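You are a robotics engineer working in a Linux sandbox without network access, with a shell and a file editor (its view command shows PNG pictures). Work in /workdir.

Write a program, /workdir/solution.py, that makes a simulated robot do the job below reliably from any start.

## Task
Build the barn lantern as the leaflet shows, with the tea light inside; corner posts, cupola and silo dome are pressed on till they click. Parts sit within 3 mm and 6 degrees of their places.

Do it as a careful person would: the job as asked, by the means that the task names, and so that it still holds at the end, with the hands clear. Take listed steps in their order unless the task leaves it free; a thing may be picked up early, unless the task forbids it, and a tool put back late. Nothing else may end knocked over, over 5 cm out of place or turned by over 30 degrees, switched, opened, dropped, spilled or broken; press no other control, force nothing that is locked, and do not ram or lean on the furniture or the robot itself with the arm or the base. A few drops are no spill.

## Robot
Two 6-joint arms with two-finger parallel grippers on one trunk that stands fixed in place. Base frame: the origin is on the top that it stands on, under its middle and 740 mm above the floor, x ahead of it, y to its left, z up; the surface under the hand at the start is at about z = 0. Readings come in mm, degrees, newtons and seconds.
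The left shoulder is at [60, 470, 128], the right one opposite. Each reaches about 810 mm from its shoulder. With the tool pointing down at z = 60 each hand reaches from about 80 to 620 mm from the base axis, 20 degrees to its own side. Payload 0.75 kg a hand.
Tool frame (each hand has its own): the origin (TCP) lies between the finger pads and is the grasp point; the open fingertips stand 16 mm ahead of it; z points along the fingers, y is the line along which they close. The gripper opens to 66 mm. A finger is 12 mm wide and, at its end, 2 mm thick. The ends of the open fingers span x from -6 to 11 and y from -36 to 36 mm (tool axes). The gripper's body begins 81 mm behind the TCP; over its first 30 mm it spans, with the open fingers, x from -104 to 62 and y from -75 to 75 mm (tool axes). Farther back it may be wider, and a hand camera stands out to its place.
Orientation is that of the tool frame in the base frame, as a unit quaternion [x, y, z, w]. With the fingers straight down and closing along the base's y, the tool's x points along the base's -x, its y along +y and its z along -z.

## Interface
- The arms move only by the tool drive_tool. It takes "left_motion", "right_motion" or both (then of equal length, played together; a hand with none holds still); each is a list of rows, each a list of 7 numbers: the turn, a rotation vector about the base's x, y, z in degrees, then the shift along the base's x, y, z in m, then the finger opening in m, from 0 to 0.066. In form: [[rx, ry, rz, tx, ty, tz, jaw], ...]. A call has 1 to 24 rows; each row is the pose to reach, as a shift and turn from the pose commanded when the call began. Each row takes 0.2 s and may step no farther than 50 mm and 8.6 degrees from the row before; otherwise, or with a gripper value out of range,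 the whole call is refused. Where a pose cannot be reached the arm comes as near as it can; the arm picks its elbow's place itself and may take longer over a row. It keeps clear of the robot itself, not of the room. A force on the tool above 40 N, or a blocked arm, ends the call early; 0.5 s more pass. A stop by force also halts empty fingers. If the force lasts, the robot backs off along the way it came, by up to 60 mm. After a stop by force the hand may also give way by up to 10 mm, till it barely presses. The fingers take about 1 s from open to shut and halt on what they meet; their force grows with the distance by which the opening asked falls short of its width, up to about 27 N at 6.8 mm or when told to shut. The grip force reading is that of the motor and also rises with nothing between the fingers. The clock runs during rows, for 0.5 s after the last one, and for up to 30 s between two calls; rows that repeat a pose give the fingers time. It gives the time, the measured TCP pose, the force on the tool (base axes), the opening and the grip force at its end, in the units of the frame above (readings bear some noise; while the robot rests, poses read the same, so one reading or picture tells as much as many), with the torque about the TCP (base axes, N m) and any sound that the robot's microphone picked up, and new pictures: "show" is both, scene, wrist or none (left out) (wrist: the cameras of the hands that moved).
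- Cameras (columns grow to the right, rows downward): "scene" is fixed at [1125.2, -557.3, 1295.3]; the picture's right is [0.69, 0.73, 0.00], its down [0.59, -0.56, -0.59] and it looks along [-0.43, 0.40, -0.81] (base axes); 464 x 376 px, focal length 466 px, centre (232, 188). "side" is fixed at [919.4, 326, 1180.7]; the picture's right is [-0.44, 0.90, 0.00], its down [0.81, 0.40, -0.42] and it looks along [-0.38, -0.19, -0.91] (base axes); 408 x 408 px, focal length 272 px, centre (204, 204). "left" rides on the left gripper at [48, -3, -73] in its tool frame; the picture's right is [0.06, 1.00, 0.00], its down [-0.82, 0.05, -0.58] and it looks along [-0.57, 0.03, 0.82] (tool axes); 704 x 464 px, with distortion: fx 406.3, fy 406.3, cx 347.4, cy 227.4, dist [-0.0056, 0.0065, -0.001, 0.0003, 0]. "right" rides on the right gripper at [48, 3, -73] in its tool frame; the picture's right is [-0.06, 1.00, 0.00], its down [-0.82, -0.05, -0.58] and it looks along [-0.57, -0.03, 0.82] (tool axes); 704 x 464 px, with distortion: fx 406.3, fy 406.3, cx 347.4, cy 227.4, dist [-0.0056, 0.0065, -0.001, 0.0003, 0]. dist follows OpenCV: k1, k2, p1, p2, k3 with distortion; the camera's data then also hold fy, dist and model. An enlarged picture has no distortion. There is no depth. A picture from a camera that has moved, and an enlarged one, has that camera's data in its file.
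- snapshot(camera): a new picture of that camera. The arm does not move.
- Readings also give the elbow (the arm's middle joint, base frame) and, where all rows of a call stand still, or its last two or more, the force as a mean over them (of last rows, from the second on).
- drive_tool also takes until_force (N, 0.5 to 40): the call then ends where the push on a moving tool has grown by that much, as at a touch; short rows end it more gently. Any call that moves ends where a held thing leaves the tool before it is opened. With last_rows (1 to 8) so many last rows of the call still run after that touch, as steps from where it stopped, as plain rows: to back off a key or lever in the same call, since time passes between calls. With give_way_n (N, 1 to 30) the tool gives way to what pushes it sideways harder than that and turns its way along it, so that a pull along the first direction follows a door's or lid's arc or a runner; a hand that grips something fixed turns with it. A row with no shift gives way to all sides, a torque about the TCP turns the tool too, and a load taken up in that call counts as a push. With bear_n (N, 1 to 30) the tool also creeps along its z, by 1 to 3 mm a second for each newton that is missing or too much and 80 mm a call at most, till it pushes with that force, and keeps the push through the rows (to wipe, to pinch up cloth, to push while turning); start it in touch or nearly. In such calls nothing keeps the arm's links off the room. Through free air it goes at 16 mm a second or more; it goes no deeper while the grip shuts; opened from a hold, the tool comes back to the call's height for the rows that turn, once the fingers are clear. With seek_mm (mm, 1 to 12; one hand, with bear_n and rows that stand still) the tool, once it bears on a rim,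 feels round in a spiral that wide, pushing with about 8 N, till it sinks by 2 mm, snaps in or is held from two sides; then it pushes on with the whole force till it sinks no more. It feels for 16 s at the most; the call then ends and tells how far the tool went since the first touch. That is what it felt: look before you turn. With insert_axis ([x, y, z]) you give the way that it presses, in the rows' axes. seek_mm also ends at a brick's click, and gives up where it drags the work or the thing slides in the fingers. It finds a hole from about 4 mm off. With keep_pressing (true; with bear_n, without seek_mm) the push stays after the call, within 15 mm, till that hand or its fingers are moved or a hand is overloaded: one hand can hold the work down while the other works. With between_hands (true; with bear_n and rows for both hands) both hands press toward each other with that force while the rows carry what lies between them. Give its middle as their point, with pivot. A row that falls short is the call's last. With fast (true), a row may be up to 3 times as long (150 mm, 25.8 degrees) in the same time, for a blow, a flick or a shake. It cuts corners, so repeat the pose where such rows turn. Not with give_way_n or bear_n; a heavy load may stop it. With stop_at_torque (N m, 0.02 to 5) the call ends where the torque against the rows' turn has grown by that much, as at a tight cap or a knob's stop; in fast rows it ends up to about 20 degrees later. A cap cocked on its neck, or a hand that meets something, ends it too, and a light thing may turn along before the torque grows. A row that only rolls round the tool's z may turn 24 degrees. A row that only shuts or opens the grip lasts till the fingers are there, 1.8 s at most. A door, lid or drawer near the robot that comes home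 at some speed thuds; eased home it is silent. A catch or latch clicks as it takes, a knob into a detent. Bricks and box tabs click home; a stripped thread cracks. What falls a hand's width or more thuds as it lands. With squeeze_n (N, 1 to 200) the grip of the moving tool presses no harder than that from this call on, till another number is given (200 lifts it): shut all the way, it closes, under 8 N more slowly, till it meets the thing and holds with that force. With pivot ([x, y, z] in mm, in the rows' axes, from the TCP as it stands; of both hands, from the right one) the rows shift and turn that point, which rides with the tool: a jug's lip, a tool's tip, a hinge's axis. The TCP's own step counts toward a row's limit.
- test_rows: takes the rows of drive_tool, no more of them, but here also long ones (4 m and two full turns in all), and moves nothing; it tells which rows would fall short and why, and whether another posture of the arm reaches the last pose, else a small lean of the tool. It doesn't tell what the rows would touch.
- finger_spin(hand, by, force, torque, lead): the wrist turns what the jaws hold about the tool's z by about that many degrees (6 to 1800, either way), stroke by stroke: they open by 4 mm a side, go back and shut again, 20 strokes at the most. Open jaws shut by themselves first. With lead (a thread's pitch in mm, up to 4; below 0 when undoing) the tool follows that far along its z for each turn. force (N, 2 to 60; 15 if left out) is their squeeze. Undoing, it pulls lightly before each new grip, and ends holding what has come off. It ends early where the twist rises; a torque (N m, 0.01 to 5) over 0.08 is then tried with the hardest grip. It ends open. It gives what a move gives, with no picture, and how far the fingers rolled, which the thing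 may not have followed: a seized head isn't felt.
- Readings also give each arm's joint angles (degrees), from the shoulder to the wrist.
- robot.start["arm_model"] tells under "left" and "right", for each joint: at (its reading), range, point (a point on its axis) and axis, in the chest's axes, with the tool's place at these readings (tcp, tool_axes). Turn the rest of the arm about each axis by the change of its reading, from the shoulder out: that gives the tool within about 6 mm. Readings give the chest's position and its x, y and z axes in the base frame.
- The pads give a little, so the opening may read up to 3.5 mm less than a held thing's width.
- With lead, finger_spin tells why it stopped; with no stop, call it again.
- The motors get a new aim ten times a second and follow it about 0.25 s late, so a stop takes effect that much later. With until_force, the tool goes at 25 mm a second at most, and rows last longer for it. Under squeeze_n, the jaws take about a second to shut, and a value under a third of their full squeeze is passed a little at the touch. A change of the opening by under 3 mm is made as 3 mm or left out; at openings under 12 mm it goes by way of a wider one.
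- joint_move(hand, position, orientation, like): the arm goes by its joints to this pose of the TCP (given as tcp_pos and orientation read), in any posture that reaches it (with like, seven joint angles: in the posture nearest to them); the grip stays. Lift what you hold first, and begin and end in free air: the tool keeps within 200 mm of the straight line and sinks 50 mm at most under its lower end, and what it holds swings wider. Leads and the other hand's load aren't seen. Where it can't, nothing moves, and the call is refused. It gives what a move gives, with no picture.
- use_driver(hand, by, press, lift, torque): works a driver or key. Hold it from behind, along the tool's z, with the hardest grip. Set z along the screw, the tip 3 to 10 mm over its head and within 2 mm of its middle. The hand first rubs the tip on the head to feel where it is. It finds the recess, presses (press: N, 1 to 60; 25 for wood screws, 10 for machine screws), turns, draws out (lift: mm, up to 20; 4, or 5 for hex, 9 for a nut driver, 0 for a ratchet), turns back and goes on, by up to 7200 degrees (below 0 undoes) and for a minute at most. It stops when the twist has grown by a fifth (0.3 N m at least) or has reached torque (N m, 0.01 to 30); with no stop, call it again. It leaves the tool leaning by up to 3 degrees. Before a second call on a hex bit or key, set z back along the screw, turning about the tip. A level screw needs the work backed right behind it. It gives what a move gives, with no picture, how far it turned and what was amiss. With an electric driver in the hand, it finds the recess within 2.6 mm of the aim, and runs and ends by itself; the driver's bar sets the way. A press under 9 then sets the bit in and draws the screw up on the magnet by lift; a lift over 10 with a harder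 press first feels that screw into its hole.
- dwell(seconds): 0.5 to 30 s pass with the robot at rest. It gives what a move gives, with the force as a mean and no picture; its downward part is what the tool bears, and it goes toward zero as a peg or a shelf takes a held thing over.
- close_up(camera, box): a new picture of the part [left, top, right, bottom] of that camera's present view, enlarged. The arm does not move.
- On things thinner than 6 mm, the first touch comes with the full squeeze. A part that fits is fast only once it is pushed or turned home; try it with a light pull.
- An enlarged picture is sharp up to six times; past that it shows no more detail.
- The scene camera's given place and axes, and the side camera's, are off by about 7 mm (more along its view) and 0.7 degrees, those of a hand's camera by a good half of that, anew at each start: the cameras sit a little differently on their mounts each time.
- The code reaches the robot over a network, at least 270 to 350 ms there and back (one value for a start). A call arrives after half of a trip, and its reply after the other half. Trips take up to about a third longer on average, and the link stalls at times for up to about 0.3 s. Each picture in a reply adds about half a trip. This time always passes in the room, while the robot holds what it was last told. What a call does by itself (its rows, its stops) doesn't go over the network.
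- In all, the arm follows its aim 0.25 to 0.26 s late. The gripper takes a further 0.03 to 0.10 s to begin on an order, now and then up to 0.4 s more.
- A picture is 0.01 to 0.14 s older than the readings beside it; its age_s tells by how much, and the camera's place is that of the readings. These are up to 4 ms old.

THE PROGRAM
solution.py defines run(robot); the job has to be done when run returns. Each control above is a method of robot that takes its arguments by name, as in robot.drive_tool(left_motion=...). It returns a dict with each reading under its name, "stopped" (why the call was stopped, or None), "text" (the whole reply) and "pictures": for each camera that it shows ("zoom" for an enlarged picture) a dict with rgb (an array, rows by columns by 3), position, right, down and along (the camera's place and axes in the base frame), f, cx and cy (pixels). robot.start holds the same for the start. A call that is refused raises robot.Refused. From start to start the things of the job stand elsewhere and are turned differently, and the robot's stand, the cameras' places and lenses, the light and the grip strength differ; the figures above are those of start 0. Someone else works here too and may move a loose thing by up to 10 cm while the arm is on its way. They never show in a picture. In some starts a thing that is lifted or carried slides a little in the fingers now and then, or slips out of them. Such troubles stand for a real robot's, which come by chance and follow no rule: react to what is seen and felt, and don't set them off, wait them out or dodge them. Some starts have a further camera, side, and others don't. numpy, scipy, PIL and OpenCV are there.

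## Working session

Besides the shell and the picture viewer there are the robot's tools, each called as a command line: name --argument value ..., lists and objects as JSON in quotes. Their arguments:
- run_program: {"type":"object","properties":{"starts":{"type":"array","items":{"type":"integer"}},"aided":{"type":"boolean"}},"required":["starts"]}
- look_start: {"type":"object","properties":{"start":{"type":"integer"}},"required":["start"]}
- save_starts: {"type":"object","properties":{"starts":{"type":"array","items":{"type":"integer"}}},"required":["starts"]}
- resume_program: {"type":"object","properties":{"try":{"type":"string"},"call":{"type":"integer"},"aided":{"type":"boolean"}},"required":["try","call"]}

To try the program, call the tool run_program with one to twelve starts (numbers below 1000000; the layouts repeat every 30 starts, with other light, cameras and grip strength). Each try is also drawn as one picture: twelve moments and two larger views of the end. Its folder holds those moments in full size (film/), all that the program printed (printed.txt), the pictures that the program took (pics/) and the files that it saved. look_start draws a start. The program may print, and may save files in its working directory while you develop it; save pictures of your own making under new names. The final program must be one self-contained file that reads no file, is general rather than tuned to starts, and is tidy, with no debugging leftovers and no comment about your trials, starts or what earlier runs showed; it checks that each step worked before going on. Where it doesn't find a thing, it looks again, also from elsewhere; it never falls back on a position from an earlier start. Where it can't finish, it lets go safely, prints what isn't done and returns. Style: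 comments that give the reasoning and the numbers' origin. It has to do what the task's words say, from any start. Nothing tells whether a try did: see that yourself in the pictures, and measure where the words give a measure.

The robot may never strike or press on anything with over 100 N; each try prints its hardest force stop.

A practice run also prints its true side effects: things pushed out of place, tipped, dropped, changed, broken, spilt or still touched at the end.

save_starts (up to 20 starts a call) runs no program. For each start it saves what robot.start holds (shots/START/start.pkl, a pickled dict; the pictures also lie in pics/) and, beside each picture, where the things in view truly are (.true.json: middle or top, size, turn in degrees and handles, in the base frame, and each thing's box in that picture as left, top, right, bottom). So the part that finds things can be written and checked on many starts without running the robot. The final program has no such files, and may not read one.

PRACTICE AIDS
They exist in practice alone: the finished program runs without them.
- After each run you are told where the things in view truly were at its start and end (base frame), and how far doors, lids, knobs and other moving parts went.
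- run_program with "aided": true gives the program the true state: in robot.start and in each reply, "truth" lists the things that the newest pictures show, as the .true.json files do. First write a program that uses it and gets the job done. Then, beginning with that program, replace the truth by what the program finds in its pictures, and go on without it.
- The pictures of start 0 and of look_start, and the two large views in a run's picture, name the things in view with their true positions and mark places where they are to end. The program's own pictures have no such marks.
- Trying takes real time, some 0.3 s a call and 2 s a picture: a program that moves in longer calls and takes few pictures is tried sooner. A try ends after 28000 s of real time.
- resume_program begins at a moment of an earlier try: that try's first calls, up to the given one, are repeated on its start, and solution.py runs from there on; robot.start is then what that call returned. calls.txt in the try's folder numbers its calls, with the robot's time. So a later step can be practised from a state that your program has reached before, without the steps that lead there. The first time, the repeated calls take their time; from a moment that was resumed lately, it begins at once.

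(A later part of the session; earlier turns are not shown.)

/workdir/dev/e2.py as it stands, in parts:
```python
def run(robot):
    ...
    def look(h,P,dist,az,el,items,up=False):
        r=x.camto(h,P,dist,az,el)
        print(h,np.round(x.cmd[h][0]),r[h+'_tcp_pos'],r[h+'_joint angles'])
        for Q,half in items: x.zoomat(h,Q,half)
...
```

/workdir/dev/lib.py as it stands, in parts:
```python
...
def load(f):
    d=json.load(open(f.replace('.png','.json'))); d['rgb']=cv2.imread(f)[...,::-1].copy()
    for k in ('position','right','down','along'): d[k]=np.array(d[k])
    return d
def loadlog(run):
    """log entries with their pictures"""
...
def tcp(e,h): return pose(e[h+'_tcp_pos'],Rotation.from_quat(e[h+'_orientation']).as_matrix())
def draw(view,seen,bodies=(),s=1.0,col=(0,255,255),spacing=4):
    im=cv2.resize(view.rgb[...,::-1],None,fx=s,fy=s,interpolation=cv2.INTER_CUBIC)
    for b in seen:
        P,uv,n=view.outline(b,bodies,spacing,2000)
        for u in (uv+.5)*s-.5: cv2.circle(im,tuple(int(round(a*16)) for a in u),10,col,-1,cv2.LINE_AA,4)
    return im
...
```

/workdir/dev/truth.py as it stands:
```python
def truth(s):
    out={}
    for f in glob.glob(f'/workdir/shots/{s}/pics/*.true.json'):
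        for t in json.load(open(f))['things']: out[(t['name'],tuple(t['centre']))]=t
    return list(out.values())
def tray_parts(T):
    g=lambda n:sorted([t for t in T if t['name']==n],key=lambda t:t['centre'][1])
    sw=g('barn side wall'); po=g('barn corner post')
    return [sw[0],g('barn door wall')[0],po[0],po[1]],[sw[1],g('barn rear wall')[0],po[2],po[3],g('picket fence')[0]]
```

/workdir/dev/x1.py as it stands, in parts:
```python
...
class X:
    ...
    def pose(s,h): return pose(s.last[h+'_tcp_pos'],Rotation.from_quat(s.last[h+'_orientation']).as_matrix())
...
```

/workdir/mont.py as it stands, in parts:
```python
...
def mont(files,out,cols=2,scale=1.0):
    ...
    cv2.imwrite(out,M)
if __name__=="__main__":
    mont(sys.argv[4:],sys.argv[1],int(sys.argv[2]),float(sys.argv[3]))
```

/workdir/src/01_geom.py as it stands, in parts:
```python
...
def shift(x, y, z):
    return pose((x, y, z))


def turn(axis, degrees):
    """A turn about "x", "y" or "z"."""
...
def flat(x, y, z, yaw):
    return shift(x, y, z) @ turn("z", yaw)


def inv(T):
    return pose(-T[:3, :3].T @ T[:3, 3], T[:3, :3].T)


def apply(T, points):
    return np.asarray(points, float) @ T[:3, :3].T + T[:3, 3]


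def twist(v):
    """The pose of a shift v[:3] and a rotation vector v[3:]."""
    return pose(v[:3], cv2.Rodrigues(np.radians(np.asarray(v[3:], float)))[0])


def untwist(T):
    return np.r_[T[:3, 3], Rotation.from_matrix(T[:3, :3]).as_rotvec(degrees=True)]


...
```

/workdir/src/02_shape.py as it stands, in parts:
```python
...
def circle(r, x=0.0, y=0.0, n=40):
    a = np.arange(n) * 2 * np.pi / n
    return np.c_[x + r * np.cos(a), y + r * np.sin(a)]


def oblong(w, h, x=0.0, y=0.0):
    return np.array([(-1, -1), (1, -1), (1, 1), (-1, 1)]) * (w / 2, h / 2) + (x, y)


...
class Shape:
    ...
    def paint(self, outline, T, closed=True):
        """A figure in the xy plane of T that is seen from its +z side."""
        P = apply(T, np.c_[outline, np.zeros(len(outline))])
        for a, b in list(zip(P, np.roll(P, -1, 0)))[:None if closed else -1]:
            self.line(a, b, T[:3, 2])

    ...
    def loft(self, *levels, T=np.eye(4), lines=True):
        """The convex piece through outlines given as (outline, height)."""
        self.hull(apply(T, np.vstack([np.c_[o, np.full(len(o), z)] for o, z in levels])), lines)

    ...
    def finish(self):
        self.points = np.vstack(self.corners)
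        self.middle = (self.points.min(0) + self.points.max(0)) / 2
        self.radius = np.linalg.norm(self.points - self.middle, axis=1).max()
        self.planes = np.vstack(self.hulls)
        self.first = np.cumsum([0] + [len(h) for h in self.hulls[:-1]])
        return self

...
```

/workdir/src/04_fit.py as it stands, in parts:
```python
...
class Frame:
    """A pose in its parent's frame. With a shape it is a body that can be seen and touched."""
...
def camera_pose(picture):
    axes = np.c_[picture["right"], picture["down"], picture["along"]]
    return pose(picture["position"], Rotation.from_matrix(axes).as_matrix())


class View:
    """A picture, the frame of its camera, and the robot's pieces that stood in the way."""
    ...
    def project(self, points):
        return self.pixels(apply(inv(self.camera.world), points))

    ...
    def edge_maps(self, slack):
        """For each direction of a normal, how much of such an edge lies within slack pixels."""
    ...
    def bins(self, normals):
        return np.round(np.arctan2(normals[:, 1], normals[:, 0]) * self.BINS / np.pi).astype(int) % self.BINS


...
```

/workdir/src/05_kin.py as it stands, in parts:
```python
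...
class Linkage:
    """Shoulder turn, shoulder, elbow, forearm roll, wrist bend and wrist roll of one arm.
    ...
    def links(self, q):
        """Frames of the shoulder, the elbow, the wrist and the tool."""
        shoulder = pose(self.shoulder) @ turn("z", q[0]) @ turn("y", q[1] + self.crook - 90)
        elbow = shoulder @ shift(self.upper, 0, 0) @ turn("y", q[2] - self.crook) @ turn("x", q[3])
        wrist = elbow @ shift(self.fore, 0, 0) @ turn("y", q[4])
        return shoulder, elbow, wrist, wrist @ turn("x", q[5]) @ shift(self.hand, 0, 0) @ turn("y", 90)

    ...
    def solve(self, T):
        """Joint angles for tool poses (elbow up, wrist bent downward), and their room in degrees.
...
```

run_program --starts '[0,11]' --aided true

```text
start 0: the program ran to its end; ended at 472 s after 191 calls; force stops 0; side effects: none; picture: runs/006_start0/film.png
truly, at the start (base frame, mm): barn yard base middle [508.0, -4.0, 7.0], turned -146.0 degrees; led tea light middle [560.0, -379.0, 27.0], turned 129.0 degrees; barn side wall middle [524.0, -236.0, 40.0], turned 102.0 degrees; barn side wall middle [556.0, 210.0, 40.0], turned 85.0 degrees; barn door wall middle [510.0, -368.0, 60.0], turned 102.0 degrees; barn rear wall middle [527.0, 339.0, 60.0], turned 85.0 degrees; barn roof middle [408.0, -307.0, 43.0], turned 15.0 degrees; fish weather vane middle [267.0, 270.0, 15.0], turned 72.0 degrees; barn silo middle [482.0, 319.0, 58.0], turned -81.0 degrees; picket fence middle [481.0, 211.0, 28.0], turned 85.0 degrees; barn corner post middle [625.0, -379.0, 45.0], turned 102.0 degrees; barn corner post middle [639.0, 364.0, 45.0], turned 85.0 degrees; barn corner post middle [614.0, -325.0, 45.0], turned 102.0 degrees; barn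 corner post middle [635.0, 309.0, 45.0], turned 85.0 degrees; barn cupola middle [363.0, 321.0, 14.0], turned 133.0 degrees; silo dome middle [652.0, 208.0, 20.0], turned -89.0 degrees
truly, at the end (base frame, mm): barn yard base middle [508.0, -4.0, 7.0], turned -146.0 degrees; led tea light middle [560.0, -379.0, 27.0], turned 129.0 degrees; barn side wall middle [524.0, -236.0, 40.0], turned 102.0 degrees; barn side wall middle [556.0, 210.0, 40.0], turned 85.0 degrees; barn door wall middle [510.0, -368.0, 60.0], turned 102.0 degrees; barn rear wall middle [527.0, 339.0, 60.0], turned 85.0 degrees; barn roof middle [408.0, -307.0, 43.0], turned 15.0 degrees; fish weather vane middle [267.0, 270.0, 15.0], turned 72.0 degrees; barn silo middle [482.0, 319.0, 58.0], turned -81.0 degrees; picket fence middle [481.0, 211.0, 28.0], turned 85.0 degrees; barn corner post middle [625.0, -379.0, 45.0], turned 102.0 degrees; barn corner post middle [639.0, 364.0, 45.0], turned 85.0 degrees; barn corner post middle [614.0, -325.0, 45.0], turned 102.0 degrees; barn corner post middle [635.0, 309.0, 45.0], turned 85.0 degrees; barn cupola middle [363.0, 321.0, 14.0], turned 133.0 degrees; silo dome middle [652.0, 208.0, 20.0], turned -89.0 degrees

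start 11: the program ran to its end; ended at 464 s after 190 calls; force stops 0; side effects: none; picture: runs/006_start11/film.png
truly, at the start (base frame, mm): barn yard base middle [477.0, 26.0, 7.0], turned -22.0 degrees; led tea light middle [574.0, -134.0, 27.0], turned 23.0 degrees; barn side wall middle [516.0, -184.0, 40.0], turned 80.0 degrees; barn side wall middle [557.0, 207.0, 40.0], turned 84.0 degrees; barn door wall middle [455.0, -303.0, 60.0], turned 80.0 degrees; barn rear wall middle [532.0, 337.0, 60.0], turned 84.0 degrees; barn roof middle [401.0, -185.0, 43.0], turned 80.0 degrees; fish weather vane middle [415.0, 178.0, 23.0], turned 11.0 degrees; barn silo middle [433.0, 340.0, 58.0], turned -112.0 degrees; picket fence middle [482.0, 210.0, 28.0], turned 84.0 degrees; barn corner post middle [558.0, -354.0, 45.0], turned 80.0 degrees; barn corner post middle [645.0, 358.0, 45.0], turned 84.0 degrees; barn corner post middle [567.0, -299.0, 45.0], turned 80.0 degrees; barn corner post middle [639.0, 303.0, 45.0], turned 84.0 degrees; barn cupola middle [354.0, 265.0, 14.0], turned -162.0 degrees; silo dome middle [657.0, 193.0, 20.0], turned 14.0 degrees
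truly, at the end (base frame, mm): barn yard base middle [477.0, 26.0, 7.0], turned -22.0 degrees; led tea light middle [574.0, -134.0, 27.0], turned 23.0 degrees; barn side wall middle [516.0, -184.0, 40.0], turned 80.0 degrees; barn side wall middle [557.0, 207.0, 40.0], turned 84.0 degrees; barn door wall middle [455.0, -303.0, 60.0], turned 80.0 degrees; barn rear wall middle [532.0, 337.0, 60.0], turned 84.0 degrees; barn roof middle [401.0, -185.0, 43.0], turned 80.0 degrees; fish weather vane middle [415.0, 178.0, 23.0], turned 11.0 degrees; barn silo middle [433.0, 340.0, 58.0], turned -112.0 degrees; picket fence middle [482.0, 210.0, 28.0], turned 84.0 degrees; barn corner post middle [558.0, -354.0, 45.0], turned 80.0 degrees; barn corner post middle [645.0, 358.0, 45.0], turned 84.0 degrees; barn corner post middle [567.0, -299.0, 45.0], turned 80.0 degrees; barn corner post middle [639.0, 303.0, 45.0], turned 84.0 degrees; barn cupola middle [354.0, 265.0, 14.0], turned -162.0 degrees; silo dome middle [657.0, 193.0, 20.0], turned 14.0 degrees
```

```bash
cd /workdir; python3 - <<'E'
exec(open('dev/lib.py').read())
L=pickle.load(open('runs/006_start0/log.pkl','rb'))
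print('wall',L[-1]['wall']-L[0]['wall'])
K={h:Linkage(L[0]['arm_model'][h],np.array(L[0]['chest position'])) for h in ('left','right')}
for e in L:
    h=e.get('hand')
    if h=='right' and (e.get('tag') or e['what']=='dwell'):
        if e.get('tag')=='cal' and e['n']%2: continue
        if isinstance(e.get('tag'),tuple) and e['tag'][1]==1: continue
        T=tcp(e,h); C=e['cmd'][h]; qc,_=K[h].solve(C); q,_=K[h].solve(T)
        print(e.get('tag'),T[:3,3],'lag',T[:3,3]-C[:3,3],'dq',q-qc,e[h+'_contact_force'])
E
```

```text
wall 349.2099549770355
cal [ 449.9 -190.2  155.7] lag [-2.89  1.65  2.39] dq [ 0.52 -0.76  0.7  -0.   -0.87 -0.21] [-2.0, -0.2, 2.4]
cal [ 521.4 -105.5  190.3] lag [-0.43 -2.76 -3.9 ] dq [-0.02  0.67 -1.48 -2.81  2.52  2.68] [-9.7, -5.8, -2.1]
cal [406.3  16.5 204.4] lag [ 1.13 -3.4  -3.69] dq [ 0.18  0.54 -0.62 -1.45  1.55  1.49] [-7.9, -11.1, -3.5]
cal [ 433.  -186.3  174.2] lag [ 0.77 -2.46 -5.49] dq [-0.78  0.53  0.25  1.8   0.36 -1.06] [9.3, 4.0, 1.0]
cal [ 405.  -120.5  200.9] lag [ 1.7  -3.57 -9.75] dq [-0.34  1.31 -1.5   3.54  3.47 -3.12] [3.3, 2.7, -2.8]
cal [ 478.  -215.7  206.2] lag [-2.24 -1.04 -1.4 ] dq [-0.47  0.61 -0.5   1.09  1.65 -0.74] [-10.5, -3.7, -2.8]
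cal [420.9 -59.6 230.2] lag [  3.45  -0.88 -11.87] dq [ 0.36  1.61 -1.26 -3.05  1.58  2.47] [7.0, 5.2, -0.9]
cal [ 463.2 -135.5  166.8] lag [-4.18 -1.01 -2.26] dq [-0.36  0.29 -0.37  1.65  1.61 -0.93] [-8.7, -7.3, -3.2]
cal [ 458.9 -121.5  156.3] lag [  3.54  -3.25 -12.52] dq [-0.71  1.45 -0.1   0.54  0.23 -0.8 ] [15.4, 9.0, 2.1]
cal [ 462.5 -102.1  170.5] lag [  1.54  -3.23 -10.88] dq [-0.08  1.45 -1.61 -0.83  3.73  1.41] [7.7, 8.1, -0.1]
cal [ 403.5 -115.9  156.7] lag [  1.47  -2.71 -10.39] dq [-0.87  1.02  0.19  1.84  0.26 -2.26] [5.2, 3.8, -2.7]
cal [404.  -85.  219.1] lag [ 0.48 -2.95 -1.84] dq [-0.45 -0.32  0.83  0.53 -0.33  0.45] [-8.0, -7.9, -3.5]
cal [480.2 -72.1 168. ] lag [-0.37 -4.33 -4.18] dq [-0.23 -0.46  1.47 -0.02 -0.92 -0.37] [-8.2, -8.5, -2.5]
cal [444.8 -14.  200.5] lag [  2.91  -1.17 -15.26] dq [-0.88  1.5  -0.34  1.98  0.57 -0.74] [2.2, 1.9, -2.6]
cal [ 436.5 -197.9  203.7] lag [-0.32  2.62 -6.26] dq [-0.22  1.51 -0.83  1.16  1.47 -0.98] [9.6, 4.5, 1.5]
cal [ 551.6 -239.8  166.7] lag [-2.39  1.21 -1.58] dq [-0.1   1.67 -2.45  0.9   2.9   1.14] [-10.4, -1.5, -1.9]
cal [ 455.5 -151.9  246.2] lag [ 3.46 -1.23 -7.15] dq [ 0.15  1.45 -2.03 -4.78  3.01  4.5 ] [9.3, 4.5, 1.2]
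cal [433.6 -86.2 189.3] lag [ 1.82 -2.97 -2.02] dq [-0.82  0.    0.35  1.24 -0.05 -0.3 ] [-0.5, 0.2, 1.2]
('step', 0, 0) [433.8 -86.  189.1] lag [ 0.52 -2.77 -2.22] dq [-0.72 -0.1   0.55  1.27 -0.03 -0.3 ] [-9.4, -10.2, -4.6]
('step', 0, 1) [434.  -85.8 188.9] lag [-0.78 -2.57 -2.42] dq [-0.55 -0.26  0.85  1.14 -0.12 -0.24] [-9.7, -10.0, -3.6]
('step', 0, 2) [434.7 -84.8 189.2] lag [-1.58 -1.57 -2.12] dq [-0.41 -0.22  0.73  1.13 -0.05 -0.24] [-9.1, -9.0, -3.7]
('step', 0, 3) [434.7 -84.8 189. ] lag [-3.08 -1.57 -2.32] dq [-0.31 -0.41  1.06  1.16 -0.08 -0.24] [-9.2, -9.8, -3.6]
('step', 0, 4) [435.5 -84.  188.7] lag [-3.78 -0.77 -2.62] dq [-0.18 -0.5   1.28  1.11 -0.33 -0.26] [-10.5, -8.7, -5.3]
('step', 0, 5) [436.9 -82.5 188.7] lag [-3.88  0.73 -2.62] dq [-0.01 -0.19  0.76  0.98 -0.07 -0.19] [-10.5, -10.2, -4.9]
('step', 0, 6) [437.3 -82.2 188.3] lag [-1.98  1.03 -3.02] dq [-0.18  0.18  0.22  1.12  0.06 -0.37] [3.4, 4.4, 4.1]
('step', 0, 7) [437.2 -82.3 187.9] lag [-0.58  0.93 -3.42] dq [-0.31  0.42 -0.1   1.14  0.14 -0.49] [4.9, 5.0, 4.6]
('step', 0, 8) [436.6 -83.  184. ] lag [ 0.32  0.23 -7.32] dq [-0.41  0.74  0.05  1.08  0.07 -0.6 ] [8.0, 8.4, 3.3]
('step', 0, 9) [436.4 -83.6 182.6] lag [ 1.62 -0.37 -8.72] dq [-0.53  0.99 -0.11  1.04  0.14 -0.68] [10.6, 8.6, 4.1]
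('step', 0, 10) [435.8 -83.8 180.8] lag [  2.52  -0.57 -10.52] dq [-0.66  1.28 -0.27  1.16  0.23 -0.82] [11.3, 10.4, 3.1]
('step', 0, 11) [435.3 -84.2 179.2] lag [  3.52  -0.97 -12.12] dq [-0.81  1.55 -0.44  1.27  0.34 -0.97] [12.4, 11.8, 3.7]
('step', 0, 12) [433.4 -83.3 179.2] lag [  3.12  -0.07 -12.12] dq [-0.71  1.64 -0.58  1.26  0.38 -0.87] [13.1, 11.8, 4.1]
('step', 0, 13) [432.2 -84.1 179.6] lag [  3.42  -0.87 -11.72] dq [-0.74  1.49 -0.4   1.12  0.29 -0.91] [12.5, 11.5, 3.1]
('step', 0, 14) [430.7 -83.8 179.6] lag [  3.42  -0.57 -11.72] dq [-0.76  1.5  -0.4   1.23  0.23 -0.94] [12.3, 11.1, 2.5]
('step', 0, 15) [430.7 -83.8 179.6] lag [  1.92  -0.57 -11.72] dq [-0.64  1.23  0.04  1.21  0.06 -0.81] [8.0, 7.4, 0.3]
('step', 0, 16) [430.4 -84.  179.6] lag [  0.12  -0.77 -11.72] dq [-0.46  0.91  0.56  1.06 -0.1  -0.63] [0.2, 1.3, -2.3]
('step', 0, 17) [430.4 -84.1 179.9] lag [ -1.38  -0.87 -11.42] dq [-0.34  0.63  0.97  1.04 -0.22 -0.51] [-2.6, -2.8, -4.4]
('step', 2, 0) [430.3 -84.1 180.7] lag [ -1.48  -0.87 -12.12] dq [-0.33  0.59  1.17  1.04 -0.38 -0.5 ] [-3.2, -1.7, -4.3]
('step', 2, 1) [430.2 -84.1 183.4] lag [ -1.58  -0.87 -10.92] dq [-0.33  0.58  0.96  1.03 -0.16 -0.48] [-3.6, -3.5, -4.8]
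('step', 2, 2) [430.2 -84.2 184.8] lag [ -1.58  -0.97 -11.02] dq [-0.33  0.55  1.03  1.04 -0.2  -0.48] [-3.8, -3.3, -3.9]
('step', 2, 3) [430.3 -83.9 189. ] lag [-1.48 -0.67 -8.32] dq [-0.33  0.42  0.75  1.06 -0.07 -0.51] [-5.1, -5.4, -4.4]
('step', 2, 4) [430.3 -83.9 190.5] lag [-1.48 -0.67 -8.32] dq [-0.33  0.41  0.77  1.05 -0.07 -0.5 ] [-5.2, -4.9, -4.5]
('step', 2, 5) [430.5 -83.8 192.4] lag [-1.28 -0.57 -7.92] dq [-0.32  0.37  0.77  1.01 -0.14 -0.49] [-6.1, -4.6, -4.6]
('step', 2, 6) [430.5 -83.7 192.5] lag [-1.28 -0.47 -6.32] dq [-0.31  0.44  0.36  1.01  0.21 -0.48] [-2.4, -1.7, -0.6]
('step', 2, 7) [431.  -83.3 192.6] lag [-0.78 -0.07 -4.72] dq [-0.34  0.51 -0.06  1.07  0.4  -0.52] [-0.6, 1.0, -0.9]
('step', 2, 8) [431.7 -82.5 191.6] lag [-0.08  0.73 -4.22] dq [-0.34  0.58 -0.22  1.09  0.25 -0.52] [7.2, 7.1, 3.2]
('step', 2, 9) [431.7 -82.6 190.5] lag [-0.08  0.63 -3.82] dq [-0.37  0.67 -0.46  1.14  0.5  -0.55] [6.2, 7.6, 3.9]
('step', 2, 10) [431.6 -82.7 188.1] lag [-0.18  0.53 -4.72] dq [-0.37  0.61 -0.2   1.14  0.29 -0.56] [7.0, 7.4, 3.6]
('step', 2, 11) [431.5 -82.6 185.6] lag [-0.28  0.63 -5.72] dq [-0.35  0.59  0.02  1.14  0.09 -0.55] [7.1, 7.5, 3.4]
('step', 2, 12) [431.6 -82.5 184.5] lag [-0.18  0.73 -5.32] dq [-0.35  0.64 -0.14  1.14  0.2  -0.56] [6.7, 8.7, 3.9]
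('step', 2, 13) [431.8 -82.6 181.8] lag [ 0.02  0.63 -6.52] dq [-0.35  0.78 -0.15  1.08  0.23 -0.56] [6.0, 7.3, 4.0]
('step', 2, 14) [431.6 -82.5 179.7] lag [-0.18  0.73 -7.12] dq [-0.35  0.85 -0.17  1.12  0.28 -0.56] [8.1, 7.2, 3.3]
('step', 2, 15) [431.2 -82.9 179.6] lag [-0.58  0.33 -8.72] dq [-0.35  0.68  0.42  1.13 -0.14 -0.57] [2.7, 2.8, -0.1]
('step', 2, 16) [430.4 -83.8 179.8] lag [ -1.38  -0.57 -10.02] dq [-0.36  0.66  0.65  1.15  0.01 -0.58] [-3.7, -3.0, -4.9]
('step', 2, 17) [430.4 -83.9 181.1] lag [ -1.38  -0.67 -10.22] dq [-0.37  0.63  0.74  1.16 -0.05 -0.58] [-3.9, -3.1, -3.9]
None [430.4 -83.9 181.1] lag [ -1.38  -0.67 -10.22] dq [-0.37  0.63  0.74  1.16 -0.05 -0.58] [-2.9, -2.9, -6.0]
None [430.4 -83.9 181.1] lag [ -1.38  -0.67 -10.22] dq [-0.37  0.63  0.74  1.16 -0.05 -0.58] [-3.8, -3.1, -5.0]
None [430.4 -83.9 181.1] lag [ -1.38  -0.67 -10.22] dq [-0.37  0.63  0.74  1.16 -0.05 -0.58] [-3.8, -3.1, -4.8]
```

```bash
cd /workdir; cat > src/03_parts.py <<'E'


# ----------------------------------------------------------------------------
# The kit. Sizes were measured in enlarged pictures; each origin is the middle of the foot.
# ----------------------------------------------------------------------------

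DIM = dict(base_h=14.3, base_r=6, hole=10.6, barn_x=-28, hx=42, hy=46, tea_r=19.7, silo_r=21.7, silo_x=62, silo_y=22,
           slot_x=62, slot_y=-48, slot_l=57, slot_w=4.8, tray_x=290, tray_y=258, rim=3, tray_h=8)


def make_base(d=DIM):
    s, top = Shape(), shift(0, 0, d["base_h"])
    r = d["base_r"]
    outline = np.vstack([circle(r, x, y, 12)[np.arange(3 * i, 3 * i + 4) % 12]
                         for i, (x, y) in enumerate(np.roll(oblong(196 - 2 * r, 136 - 2 * r), 2, 0))])
    s.loft((outline, 0), (outline, d["base_h"]), lines=False)
    for figure in [outline, circle(d["tea_r"], d["barn_x"]), circle(d["silo_r"], d["silo_x"], d["silo_y"]), oblong(d["slot_l"], d["slot_w"], d["slot_x"], d["slot_y"])]:
        s.paint(figure, top)
    for x, y in oblong(2 * d["hx"], 2 * d["hy"], d["barn_x"]):
        s.paint(oblong(d["hole"], d["hole"], x, y), top)
    return s.finish()


def make_tray(d=DIM):
    s = Shape()
    o = oblong(d["tray_x"], d["tray_y"])
    s.loft((o, 0), (o, d["tray_h"]), lines=False)
    s.paint(oblong(d["tray_x"] - 2 * d["rim"], d["tray_y"] - 2 * d["rim"]), shift(0, 0, d["tray_h"]))
    return s.finish()
E
cat > dev/cal1.py <<'E'
exec(open('/workdir/dev/lib.py').read()); exec(open('/workdir/dev/truth.py').read())
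def green(rgb):
    f=cv2.GaussianBlur(rgb,(0,0),1.2).astype(np.float32)+4
    return (f[...,1]>1.35*f[...,2])&(f[...,1]>1.07*f[...,0])&(f[...,1]>50)
def coarse(view,body,cam):
    """turn the camera so that the green area and the lines fit"""
    best=None; T0=cam.local.copy(); M=view.edge_maps(3); G=green(view.rgb).astype('f'); D=(view.rgb.max(2)<60).astype('f')
    gp=np.array([(x,y,14) for x in (-90,-55,0,30,90) for y in (-60,-30,30,60)])
    for roll in np.arange(-6,7,2):
      for dz in (-8,0,8):
        cam.local=T0@turn('z',roll)@shift(0,0,dz)
        P,uv,n=view.outline(body,[],6,250); b=view.bins(n); g=view.project(apply(body.world,gp))
        S=np.stack(np.meshgrid(np.arange(-60,61,2),np.arange(-60,61,2)),-1).reshape(-1,2)
        U=np.clip(np.round(uv).astype(int)[None]+S[:,None],0,view.size-1); V=np.clip(np.round(g).astype(int)[None]+S[:,None],0,view.size-1)
        sc=M[b[None],U[...,1],U[...,0]].mean(1)+.5*G[V[...,1],V[...,0]].mean(1)
        i=sc.argmax()
        if best is None or sc[i]>best[0]: best=(sc[i],cam.local@turn('y',-np.degrees(S[i,0]/view.f[0]))@turn('x',np.degrees(S[i,1]/view.f[0])))
    cam.local=best[1]
if __name__=='__main__':
  out=[]
  for s in (0,11):
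    L=loadlog(f'runs/006_start{s}'); t=[t for t in L[0]['truth'] if t['name']=='barn yard base'][0]
    base=Frame(flat(*t['centre'][:2],0,t['yaw']),None,make_base()); ims=[]
    for e in L:
        h=e.get('hand')
        if h in e['pics']:
            p=load(e['pics'][h]['file']); C0=camera_pose(p); cam=Frame(C0.copy()); v=View(p,cam)
            coarse(v,base,cam); r=fit([v],[base],{cam:[15,15,15,4,4,4]},slack=(6,3,1.5,1))
            d=untwist(inv(tcp(e,h))@cam.local@inv(C0)@tcp(e,h))
            out.append(dict(s=s,h=h,tag=e['tag'],T=tcp(e,h),C0=C0,C=cam.local,q=e[h+'_joint angles'],rep=r[base,v],spread=cam.spread,file=e['pics'][h]['file'],cmd=e['cmd'][h],F=e[h+'_contact_force']))
            if s==0 and (len(out)%2==0): print(h,e['tag'],d,np.round(r[base,v],2),np.round(e[h+'_joint angles'])[[0,1,3,4,5,6]])
            if len(ims)<6: ims.append(draw(v,[base]))
    if s==0: mont(ims,'tmp/a.png',3,.8)
  pickle.dump(out,open('tmp/cal1.pkl','wb'))
E
time python3 dev/cal1.py
```

```text
right cal [-7.39 -8.76  6.46  0.28 -4.12 -5.25] [224.   1.] [ 14.   8. 105.  70.  55.  99.]
right cal [ 7.95 -9.38 -1.43 -1.08 -0.3  -6.7 ] [335.     0.95] [ 51.  18.  83.   3.  35. 157.]
right cal [-5.95 -8.43  5.62 -0.12 -3.41 -5.72] [243.     0.92] [ 16.   3. 104.  66.  47. 108.]
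right cal [ 4.24 -5.28  2.22  3.13  2.97 -4.26] [237.   1.] [ 21.  19.  73.  26.  80. -45.]
right cal [-0.15 -5.01 -2.62  3.44  1.44 -5.28] [314.     0.86] [ 40.  22.  73.  -2.  68. -36.]
right cal [ 0.15 -3.61 -0.29  4.44 -0.51 -3.86] [347.    0.9] [37. 34. 55. 11. 88.  3.]
right cal [ 1.03 -0.79 -1.49  2.52 -0.46 -6.62] [283.   1.] [45. 10. 97.  3. 45. -2.]
right cal [ 1.45 -2.47 -0.19  3.2  -2.13 -4.83] [243.   1.] [46. 18. 70.  7. 73. 27.]
right cal [ 8.07 -6.13 -0.21 -1.67 -1.54 -6.07] [405.     0.83] [ 48.  32.  65.   8.  51. 138.]
right cal [ 5.64 -4.65  2.45  3.11  2.31 -5.18] [241.   1.] [ 25.   8.  90.  29.  67. -37.]
right cal [ 3.14 -8.4   0.29 -0.76 -0.41 -6.65] [265.     0.91] [ 35.   0. 100.  18.  31. 168.]
right ('step', 0, 1) [-0.76 -2.7  -2.51  4.33 -0.46 -4.25] [302.     0.98] [45. 29. 57.  1. 83. -0.]
right ('step', 0, 5) [-0.62 -2.65 -2.65  4.3  -0.45 -4.16] [300.   1.] [45. 30. 55.  1. 84. -1.]
right ('step', 0, 9) [-0.66 -2.82 -2.59  4.31 -0.45 -4.22] [310.     0.99] [45. 30. 56.  1. 83. -1.]
right ('step', 0, 13) [-0.56 -3.06 -2.36  4.35 -0.45 -4.27] [316.     0.99] [46. 30. 57.  1. 82. -1.]
right ('step', 0, 17) [-0.53 -2.99 -2.62  4.32 -0.47 -4.26] [316.     0.98] [46. 29. 58.  1. 82. -0.]
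right ('step', 1, 3) [-0.59 -3.16 -2.26  4.27 -0.5  -4.18] [299.     0.99] [46. 30. 56.  1. 84. -0.]
right ('step', 1, 7) [-0.81 -2.84 -2.58  4.3  -0.49 -4.18] [299.     0.98] [46. 30. 55.  1. 84. -0.]
right ('step', 1, 11) [-0.64 -2.82 -2.53  4.32 -0.48 -4.28] [315.     0.98] [46. 30. 56.  1. 83. -0.]
right ('step', 1, 15) [-0.5  -2.8  -2.58  4.34 -0.47 -4.28] [317.     0.98] [46. 29. 58.  1. 82. -1.]
right ('step', 2, 1) [-0.66 -3.03 -2.58  4.32 -0.47 -4.24] [311.     0.98] [46. 29. 57.  1. 83. -1.]
right ('step', 2, 5) [-0.8  -3.09 -2.53  4.32 -0.46 -4.15] [300.     0.98] [46. 29. 55.  1. 84. -1.]
right ('step', 2, 9) [-0.42 -2.79 -2.5   4.34 -0.45 -4.19] [300.     0.98] [46. 29. 56.  1. 84. -1.]
right ('step', 2, 13) [-0.47 -2.67 -2.58  4.33 -0.47 -4.28] [309.     0.98] [46. 29. 57.  1. 82. -1.]
right ('step', 2, 17) [-0.57 -2.94 -2.69  4.33 -0.45 -4.28] [315.     0.98] [46. 29. 58.  1. 83. -1.]
left cal [-4.54 -5.52  0.69  0.03  0.61 -1.36] [350.     0.88] [ 40.  14.  96.  46.  30. 107.]
left cal [-2.78 -1.02  2.36  1.41  0.81 -0.38] [298.    0.9] [41. 25. 59.  7. 87. 16.]
left cal [-2.89 -1.04  0.58  1.74 -0.12 -0.4 ] [299.     0.99] [ 35.  27.  59.  15.  83. -21.]
left cal [-3.73 -6.81  5.93  0.65 -1.57 -0.59] [302.   1.] [  63.   37.   49.  -34.   75. -108.]
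left cal [-3.9  -4.28 -1.91 -0.73  1.25 -0.76] [396.     0.88] [ 29.  40.  55.  40.  64. 127.]
left cal [-1.01 -3.95  4.87  1.63 -0.76 -0.53] [342.     0.99] [ 57.  40.  49. -24.  78. -64.]
left cal [-3.95 -1.87 -0.69  1.58  1.11 -0.07] [262.     0.97] [25. 23. 64. 35. 89. 32.]
left cal [-3.45 -1.72  0.19  1.62 -0.46 -0.66] [277.     0.91] [ 30.  24.  73.  17.  75. -33.]
left cal [-3.53 -6.19 -1.88  1.81  1.02 -0.23] [244.   1.] [16. 14. 97. 64. 74. 31.]
left cal [-9.12 -3.09  3.1  -0.98  0.   -1.45] [340.     0.96] [ 56.  23.  81. -14.  41. 136.]
left cal [-5.91 -8.54  4.82  0.15 -0.58 -1.35] [263.     0.97] [  49.    5.   88.  -20.   47. -115.]
real	1m5.897s
user	1m4.965s
sys	0m1.132s
```

View /workdir/tmp/a.png

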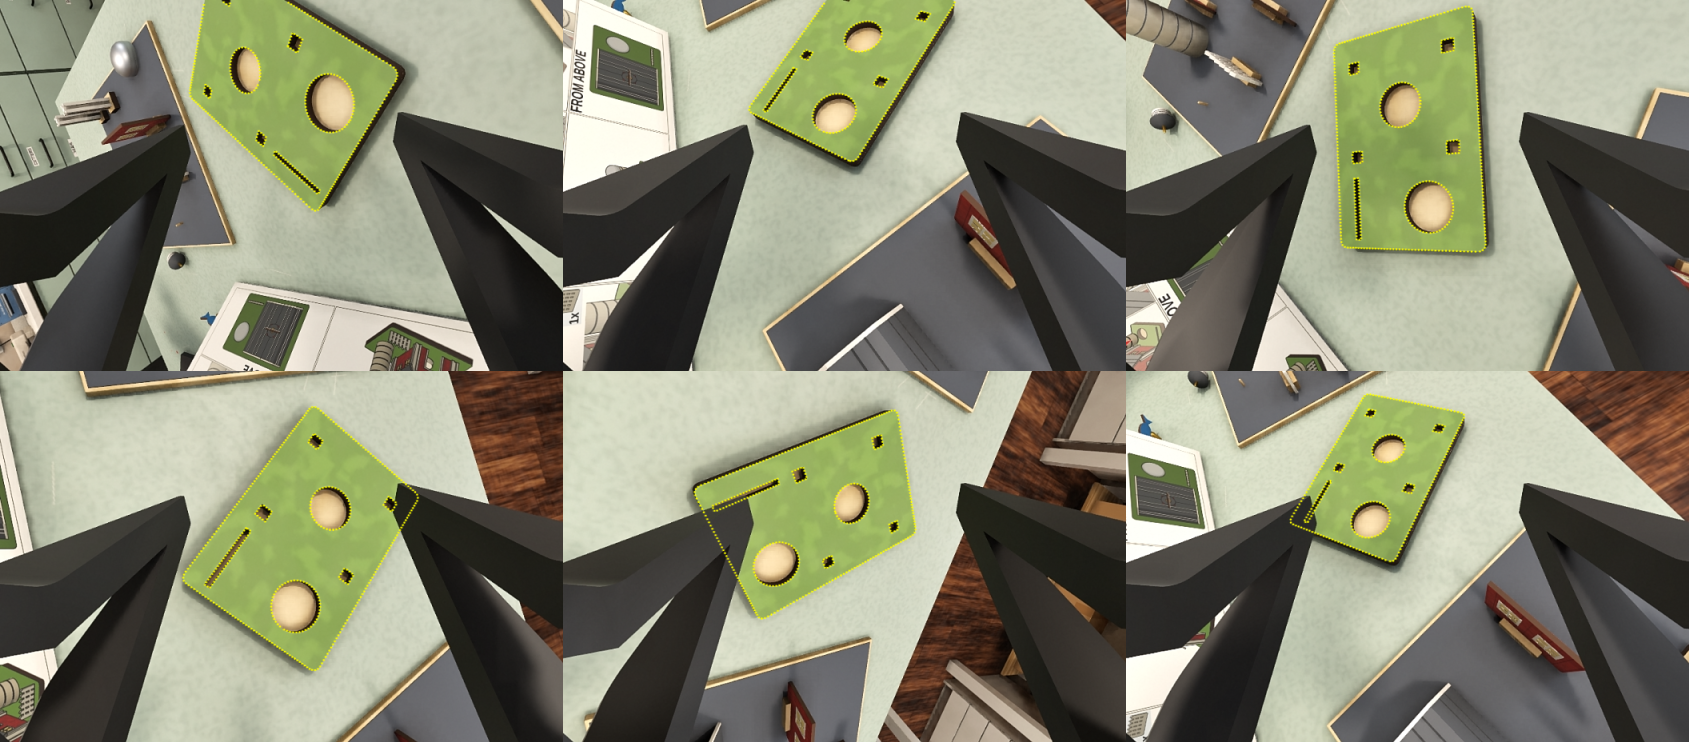

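```bash
cd /workdir; cat > dev/cal2.py <<'E'
exec(open('/workdir/dev/lib.py').read())
from scipy.optimize import least_squares
D=pickle.load(open('tmp/cal1.pkl','rb')); L=pickle.load(open('runs/006_start0/log.pkl','rb'))
K={h:Linkage(L[0]['arm_model'][h],np.array(L[0]['chest position'])) for h in ('left','right')}
def loads(k,q):
    s,e,w,t=k.links(q); g=np.array([0,0,-1.])
    cg=w[:3,3]+70*t[:3,2]-5*t[:3,0]
    m=[(.5*(s[:3,3]+e[:3,3]),.8),(.5*(e[:3,3]+w[:3,3]),.8),(cg,.7)]
    f=lambda ax,o,ms:sum(ax@np.cross(p-o,g)*mm for p,mm in ms)/100
    return np.array([0,f(s[:3,1],s[:3,3],m),f(s[:3,1],e[:3,3],m[1:]),f(e[:3,0],w[:3,3],m[2:]),f(w[:3,1],w[:3,3],m[2:]),0])
def model(k,d,p):
    q,_=k.solve(d['T'])
    q=q+p['off']+p['sag']*loads(k,q)+p['gain']*(q-[40,20,70,0,70,0])/100+p['sin']*np.sin(np.radians(q))+p['cos']*np.cos(np.radians(q))
    sh=twist(p['root']); 
    shoulder = pose(k.shoulder)@sh @ turn("z", q[0])@turn('x',p['tw'][0]) @ turn("y", q[1] + k.crook - 90)
    elbow = shoulder @ shift(k.upper+p['len'][0], p['len'][2], 0)@turn('x',p['tw'][1]) @turn('z',p['tw'][2])@ turn("y", q[2] - k.crook)@turn('z',p['tw'][3]) @ turn("x", q[3])
    wrist = elbow @ shift(k.fore+p['len'][1], 0, p['len'][3]) @turn('z',p['tw'][4])@ turn("y", q[4])
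    T=wrist @turn('z',p['tw'][5])@ turn("x", q[5]) @ shift(k.hand, 0, 0) @ turn("y", 90)
    return T@inv(d['T'])@d['C0']@twist(p['cam'])
SIG=dict(off=np.full(6,3.),cam=[4,4,4,.5,.5,.5],root=[1,1,.5,.01,.01,.3],sag=np.full(6,.5),gain=np.full(6,1.),len=np.full(4,2.),tw=np.full(6,.5),sin=np.full(6,.5),cos=np.full(6,.5))
for s in (0,11):
  for h in ('right','left'):
    ds=[d for d in D if d['s']==s and d['h']==h and d['tag']=='cal' and d['rep'][1]>.75]
    for use in (['off','cam','root'],['off','cam','root','sag'],['off','cam','root','sag','gain'],['off','cam','root','sag','len','tw'],['off','cam','root','sag','sin','cos']):
        def un(x):
            p={k:np.zeros(len(v)) for k,v in SIG.items()}; i=0
            for k in use: n=len(SIG[k]); p[k]=x[i:i+n]*np.array(SIG[k]); i+=n
            return p
        def err(x):
            p=un(x); o=[]
            for d in ds:
                A=shift(0,0,280); o.append(untwist(inv(model(K[h],d,p)@A)@d['C']@A))
            return np.array(o)
        r=least_squares(lambda x:np.r_[(err(x)/[.3,.3,.5,.15,.15,.1]).ravel(),x],np.zeros(sum(len(SIG[k]) for k in use)),loss='soft_l1',max_nfev=8)
        p=un(r.x); print(s,h,len(ds),use[3:],'rms',err(r.x).std(0))
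        if len(use)>=4 and s==0 or len(use)==4: print('      ',{k:p[k] for k in (use if len(use)==4 else use[4:])})
E
time python3 dev/cal2.py | sed 's/array//g'
```

```text
0 right 23 [] rms [0.53 0.57 0.4  0.22 0.16 0.08]
0 right 23 ['sag'] rms [1.22 0.88 0.57 0.21 0.17 0.12]
       {'off': ([ 1.66, -0.38,  0.08, -4.46, -0.6 , -1.78]), 'cam': ([-1.03, -0.85, -0.95,  0.04, -0.05, -0.08]), 'root': ([-0.  , -0.01,  0.  , -0.  , -0.  ,  0.02]), 'sag': ([0.  , 0.02, 0.  , 0.02, 0.  , 0.  ])}
0 right 23 ['sag', 'gain'] rms [0.99 0.87 0.51 0.21 0.19 0.12]
       {'gain': ([ 0.07,  0.06, -0.  , -0.1 , -0.04, -0.02])}
0 right 23 ['sag', 'len', 'tw'] rms [0.92 0.55 0.43 0.19 0.15 0.08]
       {'len': ([ 0.24,  0.05, -0.07,  0.09]), 'tw': ([-0.07,  0.03,  0.07,  0.05,  0.07, -0.04])}
0 right 23 ['sag', 'sin', 'cos'] rms [1.06 0.9  0.54 0.22 0.19 0.12]
       {'sin': ([ 0.05,  0.02,  0.  , -0.04, -0.02, -0.01]), 'cos': ([ 0.01, -0.02, -0.  , -0.1 ,  0.02,  0.01])}
0 left 23 [] rms [0.4  0.35 0.6  0.1  0.14 0.05]
0 left 23 ['sag'] rms [0.7  0.68 0.61 0.11 0.15 0.07]
       {'off': ([ 0.85,  0.43, -0.26, -1.65,  0.75,  0.51]), 'cam': ([-2.06,  1.48,  3.43, -0.  , -0.15, -0.06]), 'root': ([ 0.07, -0.08, -0.01, -0.  , -0.  ,  0.01]), 'sag': ([ 0.  , -0.03, -0.02, -0.08, -0.02,  0.  ])}
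0 left 23 ['sag', 'gain'] rms [0.51 0.52 0.56 0.11 0.16 0.04]
       {'gain': ([-0.35, -0.05,  0.02,  0.18,  0.01,  0.  ])}
0 left 23 ['sag', 'len', 'tw'] rms [0.58 0.46 0.6  0.13 0.15 0.05]
       {'len': ([ 0.  ,  0.07, -0.04, -0.2 ]), 'tw': ([-0.03, -0.01,  0.07,  0.01,  0.03, -0.02])}
0 left 23 ['sag', 'sin', 'cos'] rms [0.75 0.7  0.58 0.11 0.16 0.04]
       {'sin': ([-0.12, -0.01, -0.01,  0.08,  0.01,  0.  ]), 'cos': ([-0.06,  0.02, -0.02, -0.01,  0.01, -0.  ])}
11 right 23 [] rms [0.68 0.75 0.61 0.12 0.17 0.09]
11 right 23 ['sag'] rms [1.92 1.76 1.39 0.21 0.24 0.11]
       {'off': ([ 0.24,  1.12, -0.96, -0.92,  1.3 ,  3.51]), 'cam': ([-0.04,  0.47,  3.17,  0.05, -0.05,  0.09]), 'root': ([ 0.04,  0.15, -0.01, -0.  , -0.  ,  0.  ]), 'sag': ([ 0.  ,  0.05, -0.06, -0.06,  0.01,  0.  ])}
11 right 23 ['sag', 'gain'] rms [1.35 1.36 1.45 0.21 0.3  0.09]
11 right 23 ['sag', 'len', 'tw'] rms [1.77 1.65 1.55 0.16 0.2  0.09]
11 right 23 ['sag', 'sin', 'cos'] rms [1.69 1.61 1.74 0.16 0.23 0.1 ]
11 left 23 [] rms [1.53 1.29 1.19 0.61 0.55 0.27]
11 left 23 ['sag'] rms [0.87 1.05 0.75 0.33 0.41 0.29]
       {'off': ([ 0.2 ,  1.89, -1.54,  1.3 ,  3.46,  0.99]), 'cam': ([ 0.31, -0.09,  2.45, -0.03,  0.15,  0.13]), 'root': ([ 0.34, -0.23,  0.03, -0.  ,  0.  ,  0.  ]), 'sag': ([-0.  , -0.06, -0.14, -0.1 ,  0.  ,  0.  ])}
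11 left 23 ['sag', 'gain'] rms [0.77 0.85 0.79 0.36 0.38 0.32]
11 left 23 ['sag', 'len', 'tw'] rms [0.68 0.98 0.84 0.29 0.34 0.29]
11 left 23 ['sag', 'sin', 'cos'] rms [0.75 0.85 0.82 0.35 0.42 0.29]
real	0m37.085s
user	0m37.185s
sys	0m0.066s
```

```bash
cd /workdir; python3 - <<'E'
s=open('dev/cal2.py').read()
s=s.replace("""        r=least_squares(lambda x:np.r_[(err(x)/[.3,.3,.5,.15,.15,.1]).ravel(),x],np.zeros(sum(len(SIG[k]) for k in use)),loss='soft_l1',max_nfev=8)
""","""        x=np.zeros(sum(len(SIG[k]) for k in use)); W=np.array([.3,.3,.5,.15,.15,.1])
        for it in range(3):
            e0=err(x); J=np.stack([(err(x+.01*v)-e0)/.01/W for v in np.eye(len(x))],-1); w=np.ones(len(ds))
            for j in range(5):
                Jw=(J*w[:,None,None]).reshape(-1,len(x)); dx=-np.linalg.solve(Jw.T@Jw+np.eye(len(x)),Jw.T@(e0/W*w[:,None]).ravel()+x)
                w=1/np.sqrt(1+(((e0/W+J@dx)**2).mean(1)/2)**2)
            x=x+dx
        class r: pass
        r.x=x
""").replace("err(r.x).std(0)","np.median(np.abs(err(r.x)),0)*1.5,np.abs(err(r.x)).max(0)")
open('dev/cal2.py','w').write(s)
E
time python3 dev/cal2.py | sed 's/array//g'
```

```text
0 right 23 [] rms [0.13 0.24 0.23 0.09 0.13 0.05] [1.1  0.4  0.78 0.15 0.54 0.13]
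0 right 23 ['sag'] rms [0.1  0.24 0.21 0.09 0.06 0.04] [1.12 0.43 0.78 0.15 0.49 0.13]
       {'off': ([ 1.56, -0.08,  0.52, -4.23, -0.88, -2.11]), 'cam': ([-2.88, -1.29, -4.59, -0.11, -0.22, -0.18]), 'root': ([ 1.92,  1.46,  0.44, -0.  , -0.  ,  0.02]), 'sag': ([ 0.  , -0.  , -0.03,  0.29,  0.28,  0.  ])}
0 right 23 ['sag', 'gain'] rms [0.11 0.23 0.23 0.09 0.06 0.05] [1.09 0.4  0.76 0.14 0.5  0.17]
       {'gain': ([ 0.04, -0.3 , -0.06, -0.32, -0.14,  0.03])}
0 right 23 ['sag', 'len', 'tw'] rms [0.13 0.21 0.2  0.1  0.07 0.05] [0.75 0.44 0.86 0.16 0.5  0.09]
       {'len': ([0.85, 0.69, 0.6 , 0.09]), 'tw': ([ 0.08,  0.03, -0.07, -0.18,  0.05, -0.11])}
0 right 23 ['sag', 'sin', 'cos'] rms [0.13 0.15 0.22 0.08 0.07 0.04] [1.2  0.42 0.8  0.15 0.49 0.16]
       {'sin': ([-0.19, -0.07,  0.  , -0.18, -0.04,  0.04]), 'cos': ([-0.31,  0.13,  0.03,  0.08,  0.05, -0.02])}
0 left 23 [] rms [0.15 0.1  0.35 0.06 0.08 0.03] [0.54 0.33 2.   0.29 0.47 0.14]
0 left 23 ['sag'] rms [0.12 0.1  0.38 0.06 0.08 0.02] [0.6  0.32 1.91 0.3  0.49 0.14]
       {'off': ([ 0.83,  0.07,  0.18, -1.66,  0.64,  0.52]), 'cam': ([-2.07,  2.  ,  4.43,  0.1 , -0.13, -0.04]), 'root': ([-0.17, -0.58, -0.16, -0.  ,  0.  ,  0.01]), 'sag': ([ 0.  , -0.01, -0.06, -0.09, -0.07,  0.  ])}
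0 left 23 ['sag', 'gain'] rms [0.11 0.09 0.42 0.07 0.09 0.01] [0.62 0.29 1.8  0.31 0.48 0.14]
       {'gain': ([-0.1 ,  0.3 , -0.11,  0.14, -0.03, -0.02])}
0 left 23 ['sag', 'len', 'tw'] rms [0.07 0.16 0.43 0.07 0.09 0.02] [0.66 0.33 1.83 0.31 0.5  0.12]
       {'len': ([ 0.17, -0.66, -0.26,  0.04]), 'tw': ([ 0.02,  0.01,  0.01, -0.08,  0.03, -0.04])}
0 left 23 ['sag', 'sin', 'cos'] rms [0.11 0.12 0.42 0.07 0.09 0.02] [0.56 0.26 1.86 0.31 0.5  0.12]
       {'sin': ([-0.06,  0.18,  0.05,  0.04, -0.07,  0.  ]), 'cos': ([-0.03, -0.05,  0.08,  0.06, -0.01, -0.02])}
11 right 23 [] rms [0.12 0.18 0.17 0.06 0.11 0.02] [0.85 0.45 0.77 0.16 0.26 0.09]
11 right 23 ['sag'] rms [0.19 0.18 0.31 0.07 0.08 0.03] [0.85 0.44 0.72 0.17 0.27 0.1 ]
       {'off': ([-0.29,  0.35, -0.03, -0.79,  1.35,  3.13]), 'cam': ([-0.4 , -0.43, 10.69,  0.19, -0.11,  0.02]), 'root': ([-0.67,  3.57,  0.19, -0.  , -0.01, -0.  ]), 'sag': ([ 0.  , -0.02, -0.03, -0.11,  0.1 ,  0.  ])}
11 right 23 ['sag', 'gain'] rms [0.17 0.17 0.28 0.07 0.06 0.02] [0.8  0.41 0.67 0.17 0.26 0.08]
11 right 23 ['sag', 'len', 'tw'] rms [0.21 0.1  0.42 0.06 0.06 0.03] [0.46 0.23 0.74 0.12 0.23 0.07]
11 right 23 ['sag', 'sin', 'cos'] rms [0.14 0.17 0.27 0.07 0.05 0.03] [0.75 0.37 0.67 0.17 0.24 0.07]
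11 left 23 [] rms [0.48 0.34 0.48 0.13 0.13 0.09] [5.29 0.64 2.66 0.58 0.48 0.47]
11 left 23 ['sag'] rms [0.6  0.34 0.51 0.16 0.15 0.08] [5.09 0.69 2.4  0.61 0.54 0.52]
       {'off': ([-0.13,  1.11, -0.53,  1.2 ,  3.24,  0.57]), 'cam': ([-1.12,  0.41,  2.1 , -0.12,  0.28,  0.22]), 'root': ([ 7.19, -0.84,  0.97,  0.  , -0.  , -0.  ]), 'sag': ([ 0.  , -0.05, -0.05, -0.26, -0.17,  0.  ])}
11 left 23 ['sag', 'gain'] rms [0.53 0.37 0.51 0.18 0.16 0.1 ] [5.31 0.98 2.03 0.59 0.55 0.68]
11 left 23 ['sag', 'len', 'tw'] rms [0.4  0.27 0.48 0.14 0.15 0.09] [4.15 0.8  2.52 0.48 0.44 0.56]
11 left 23 ['sag', 'sin', 'cos'] rms [0.39 0.31 0.37 0.15 0.13 0.1 ] [5.19 1.25 2.04 0.6  0.49 0.67]
real	0m15.281s
user	0m15.424s
sys	0m0.040s
```

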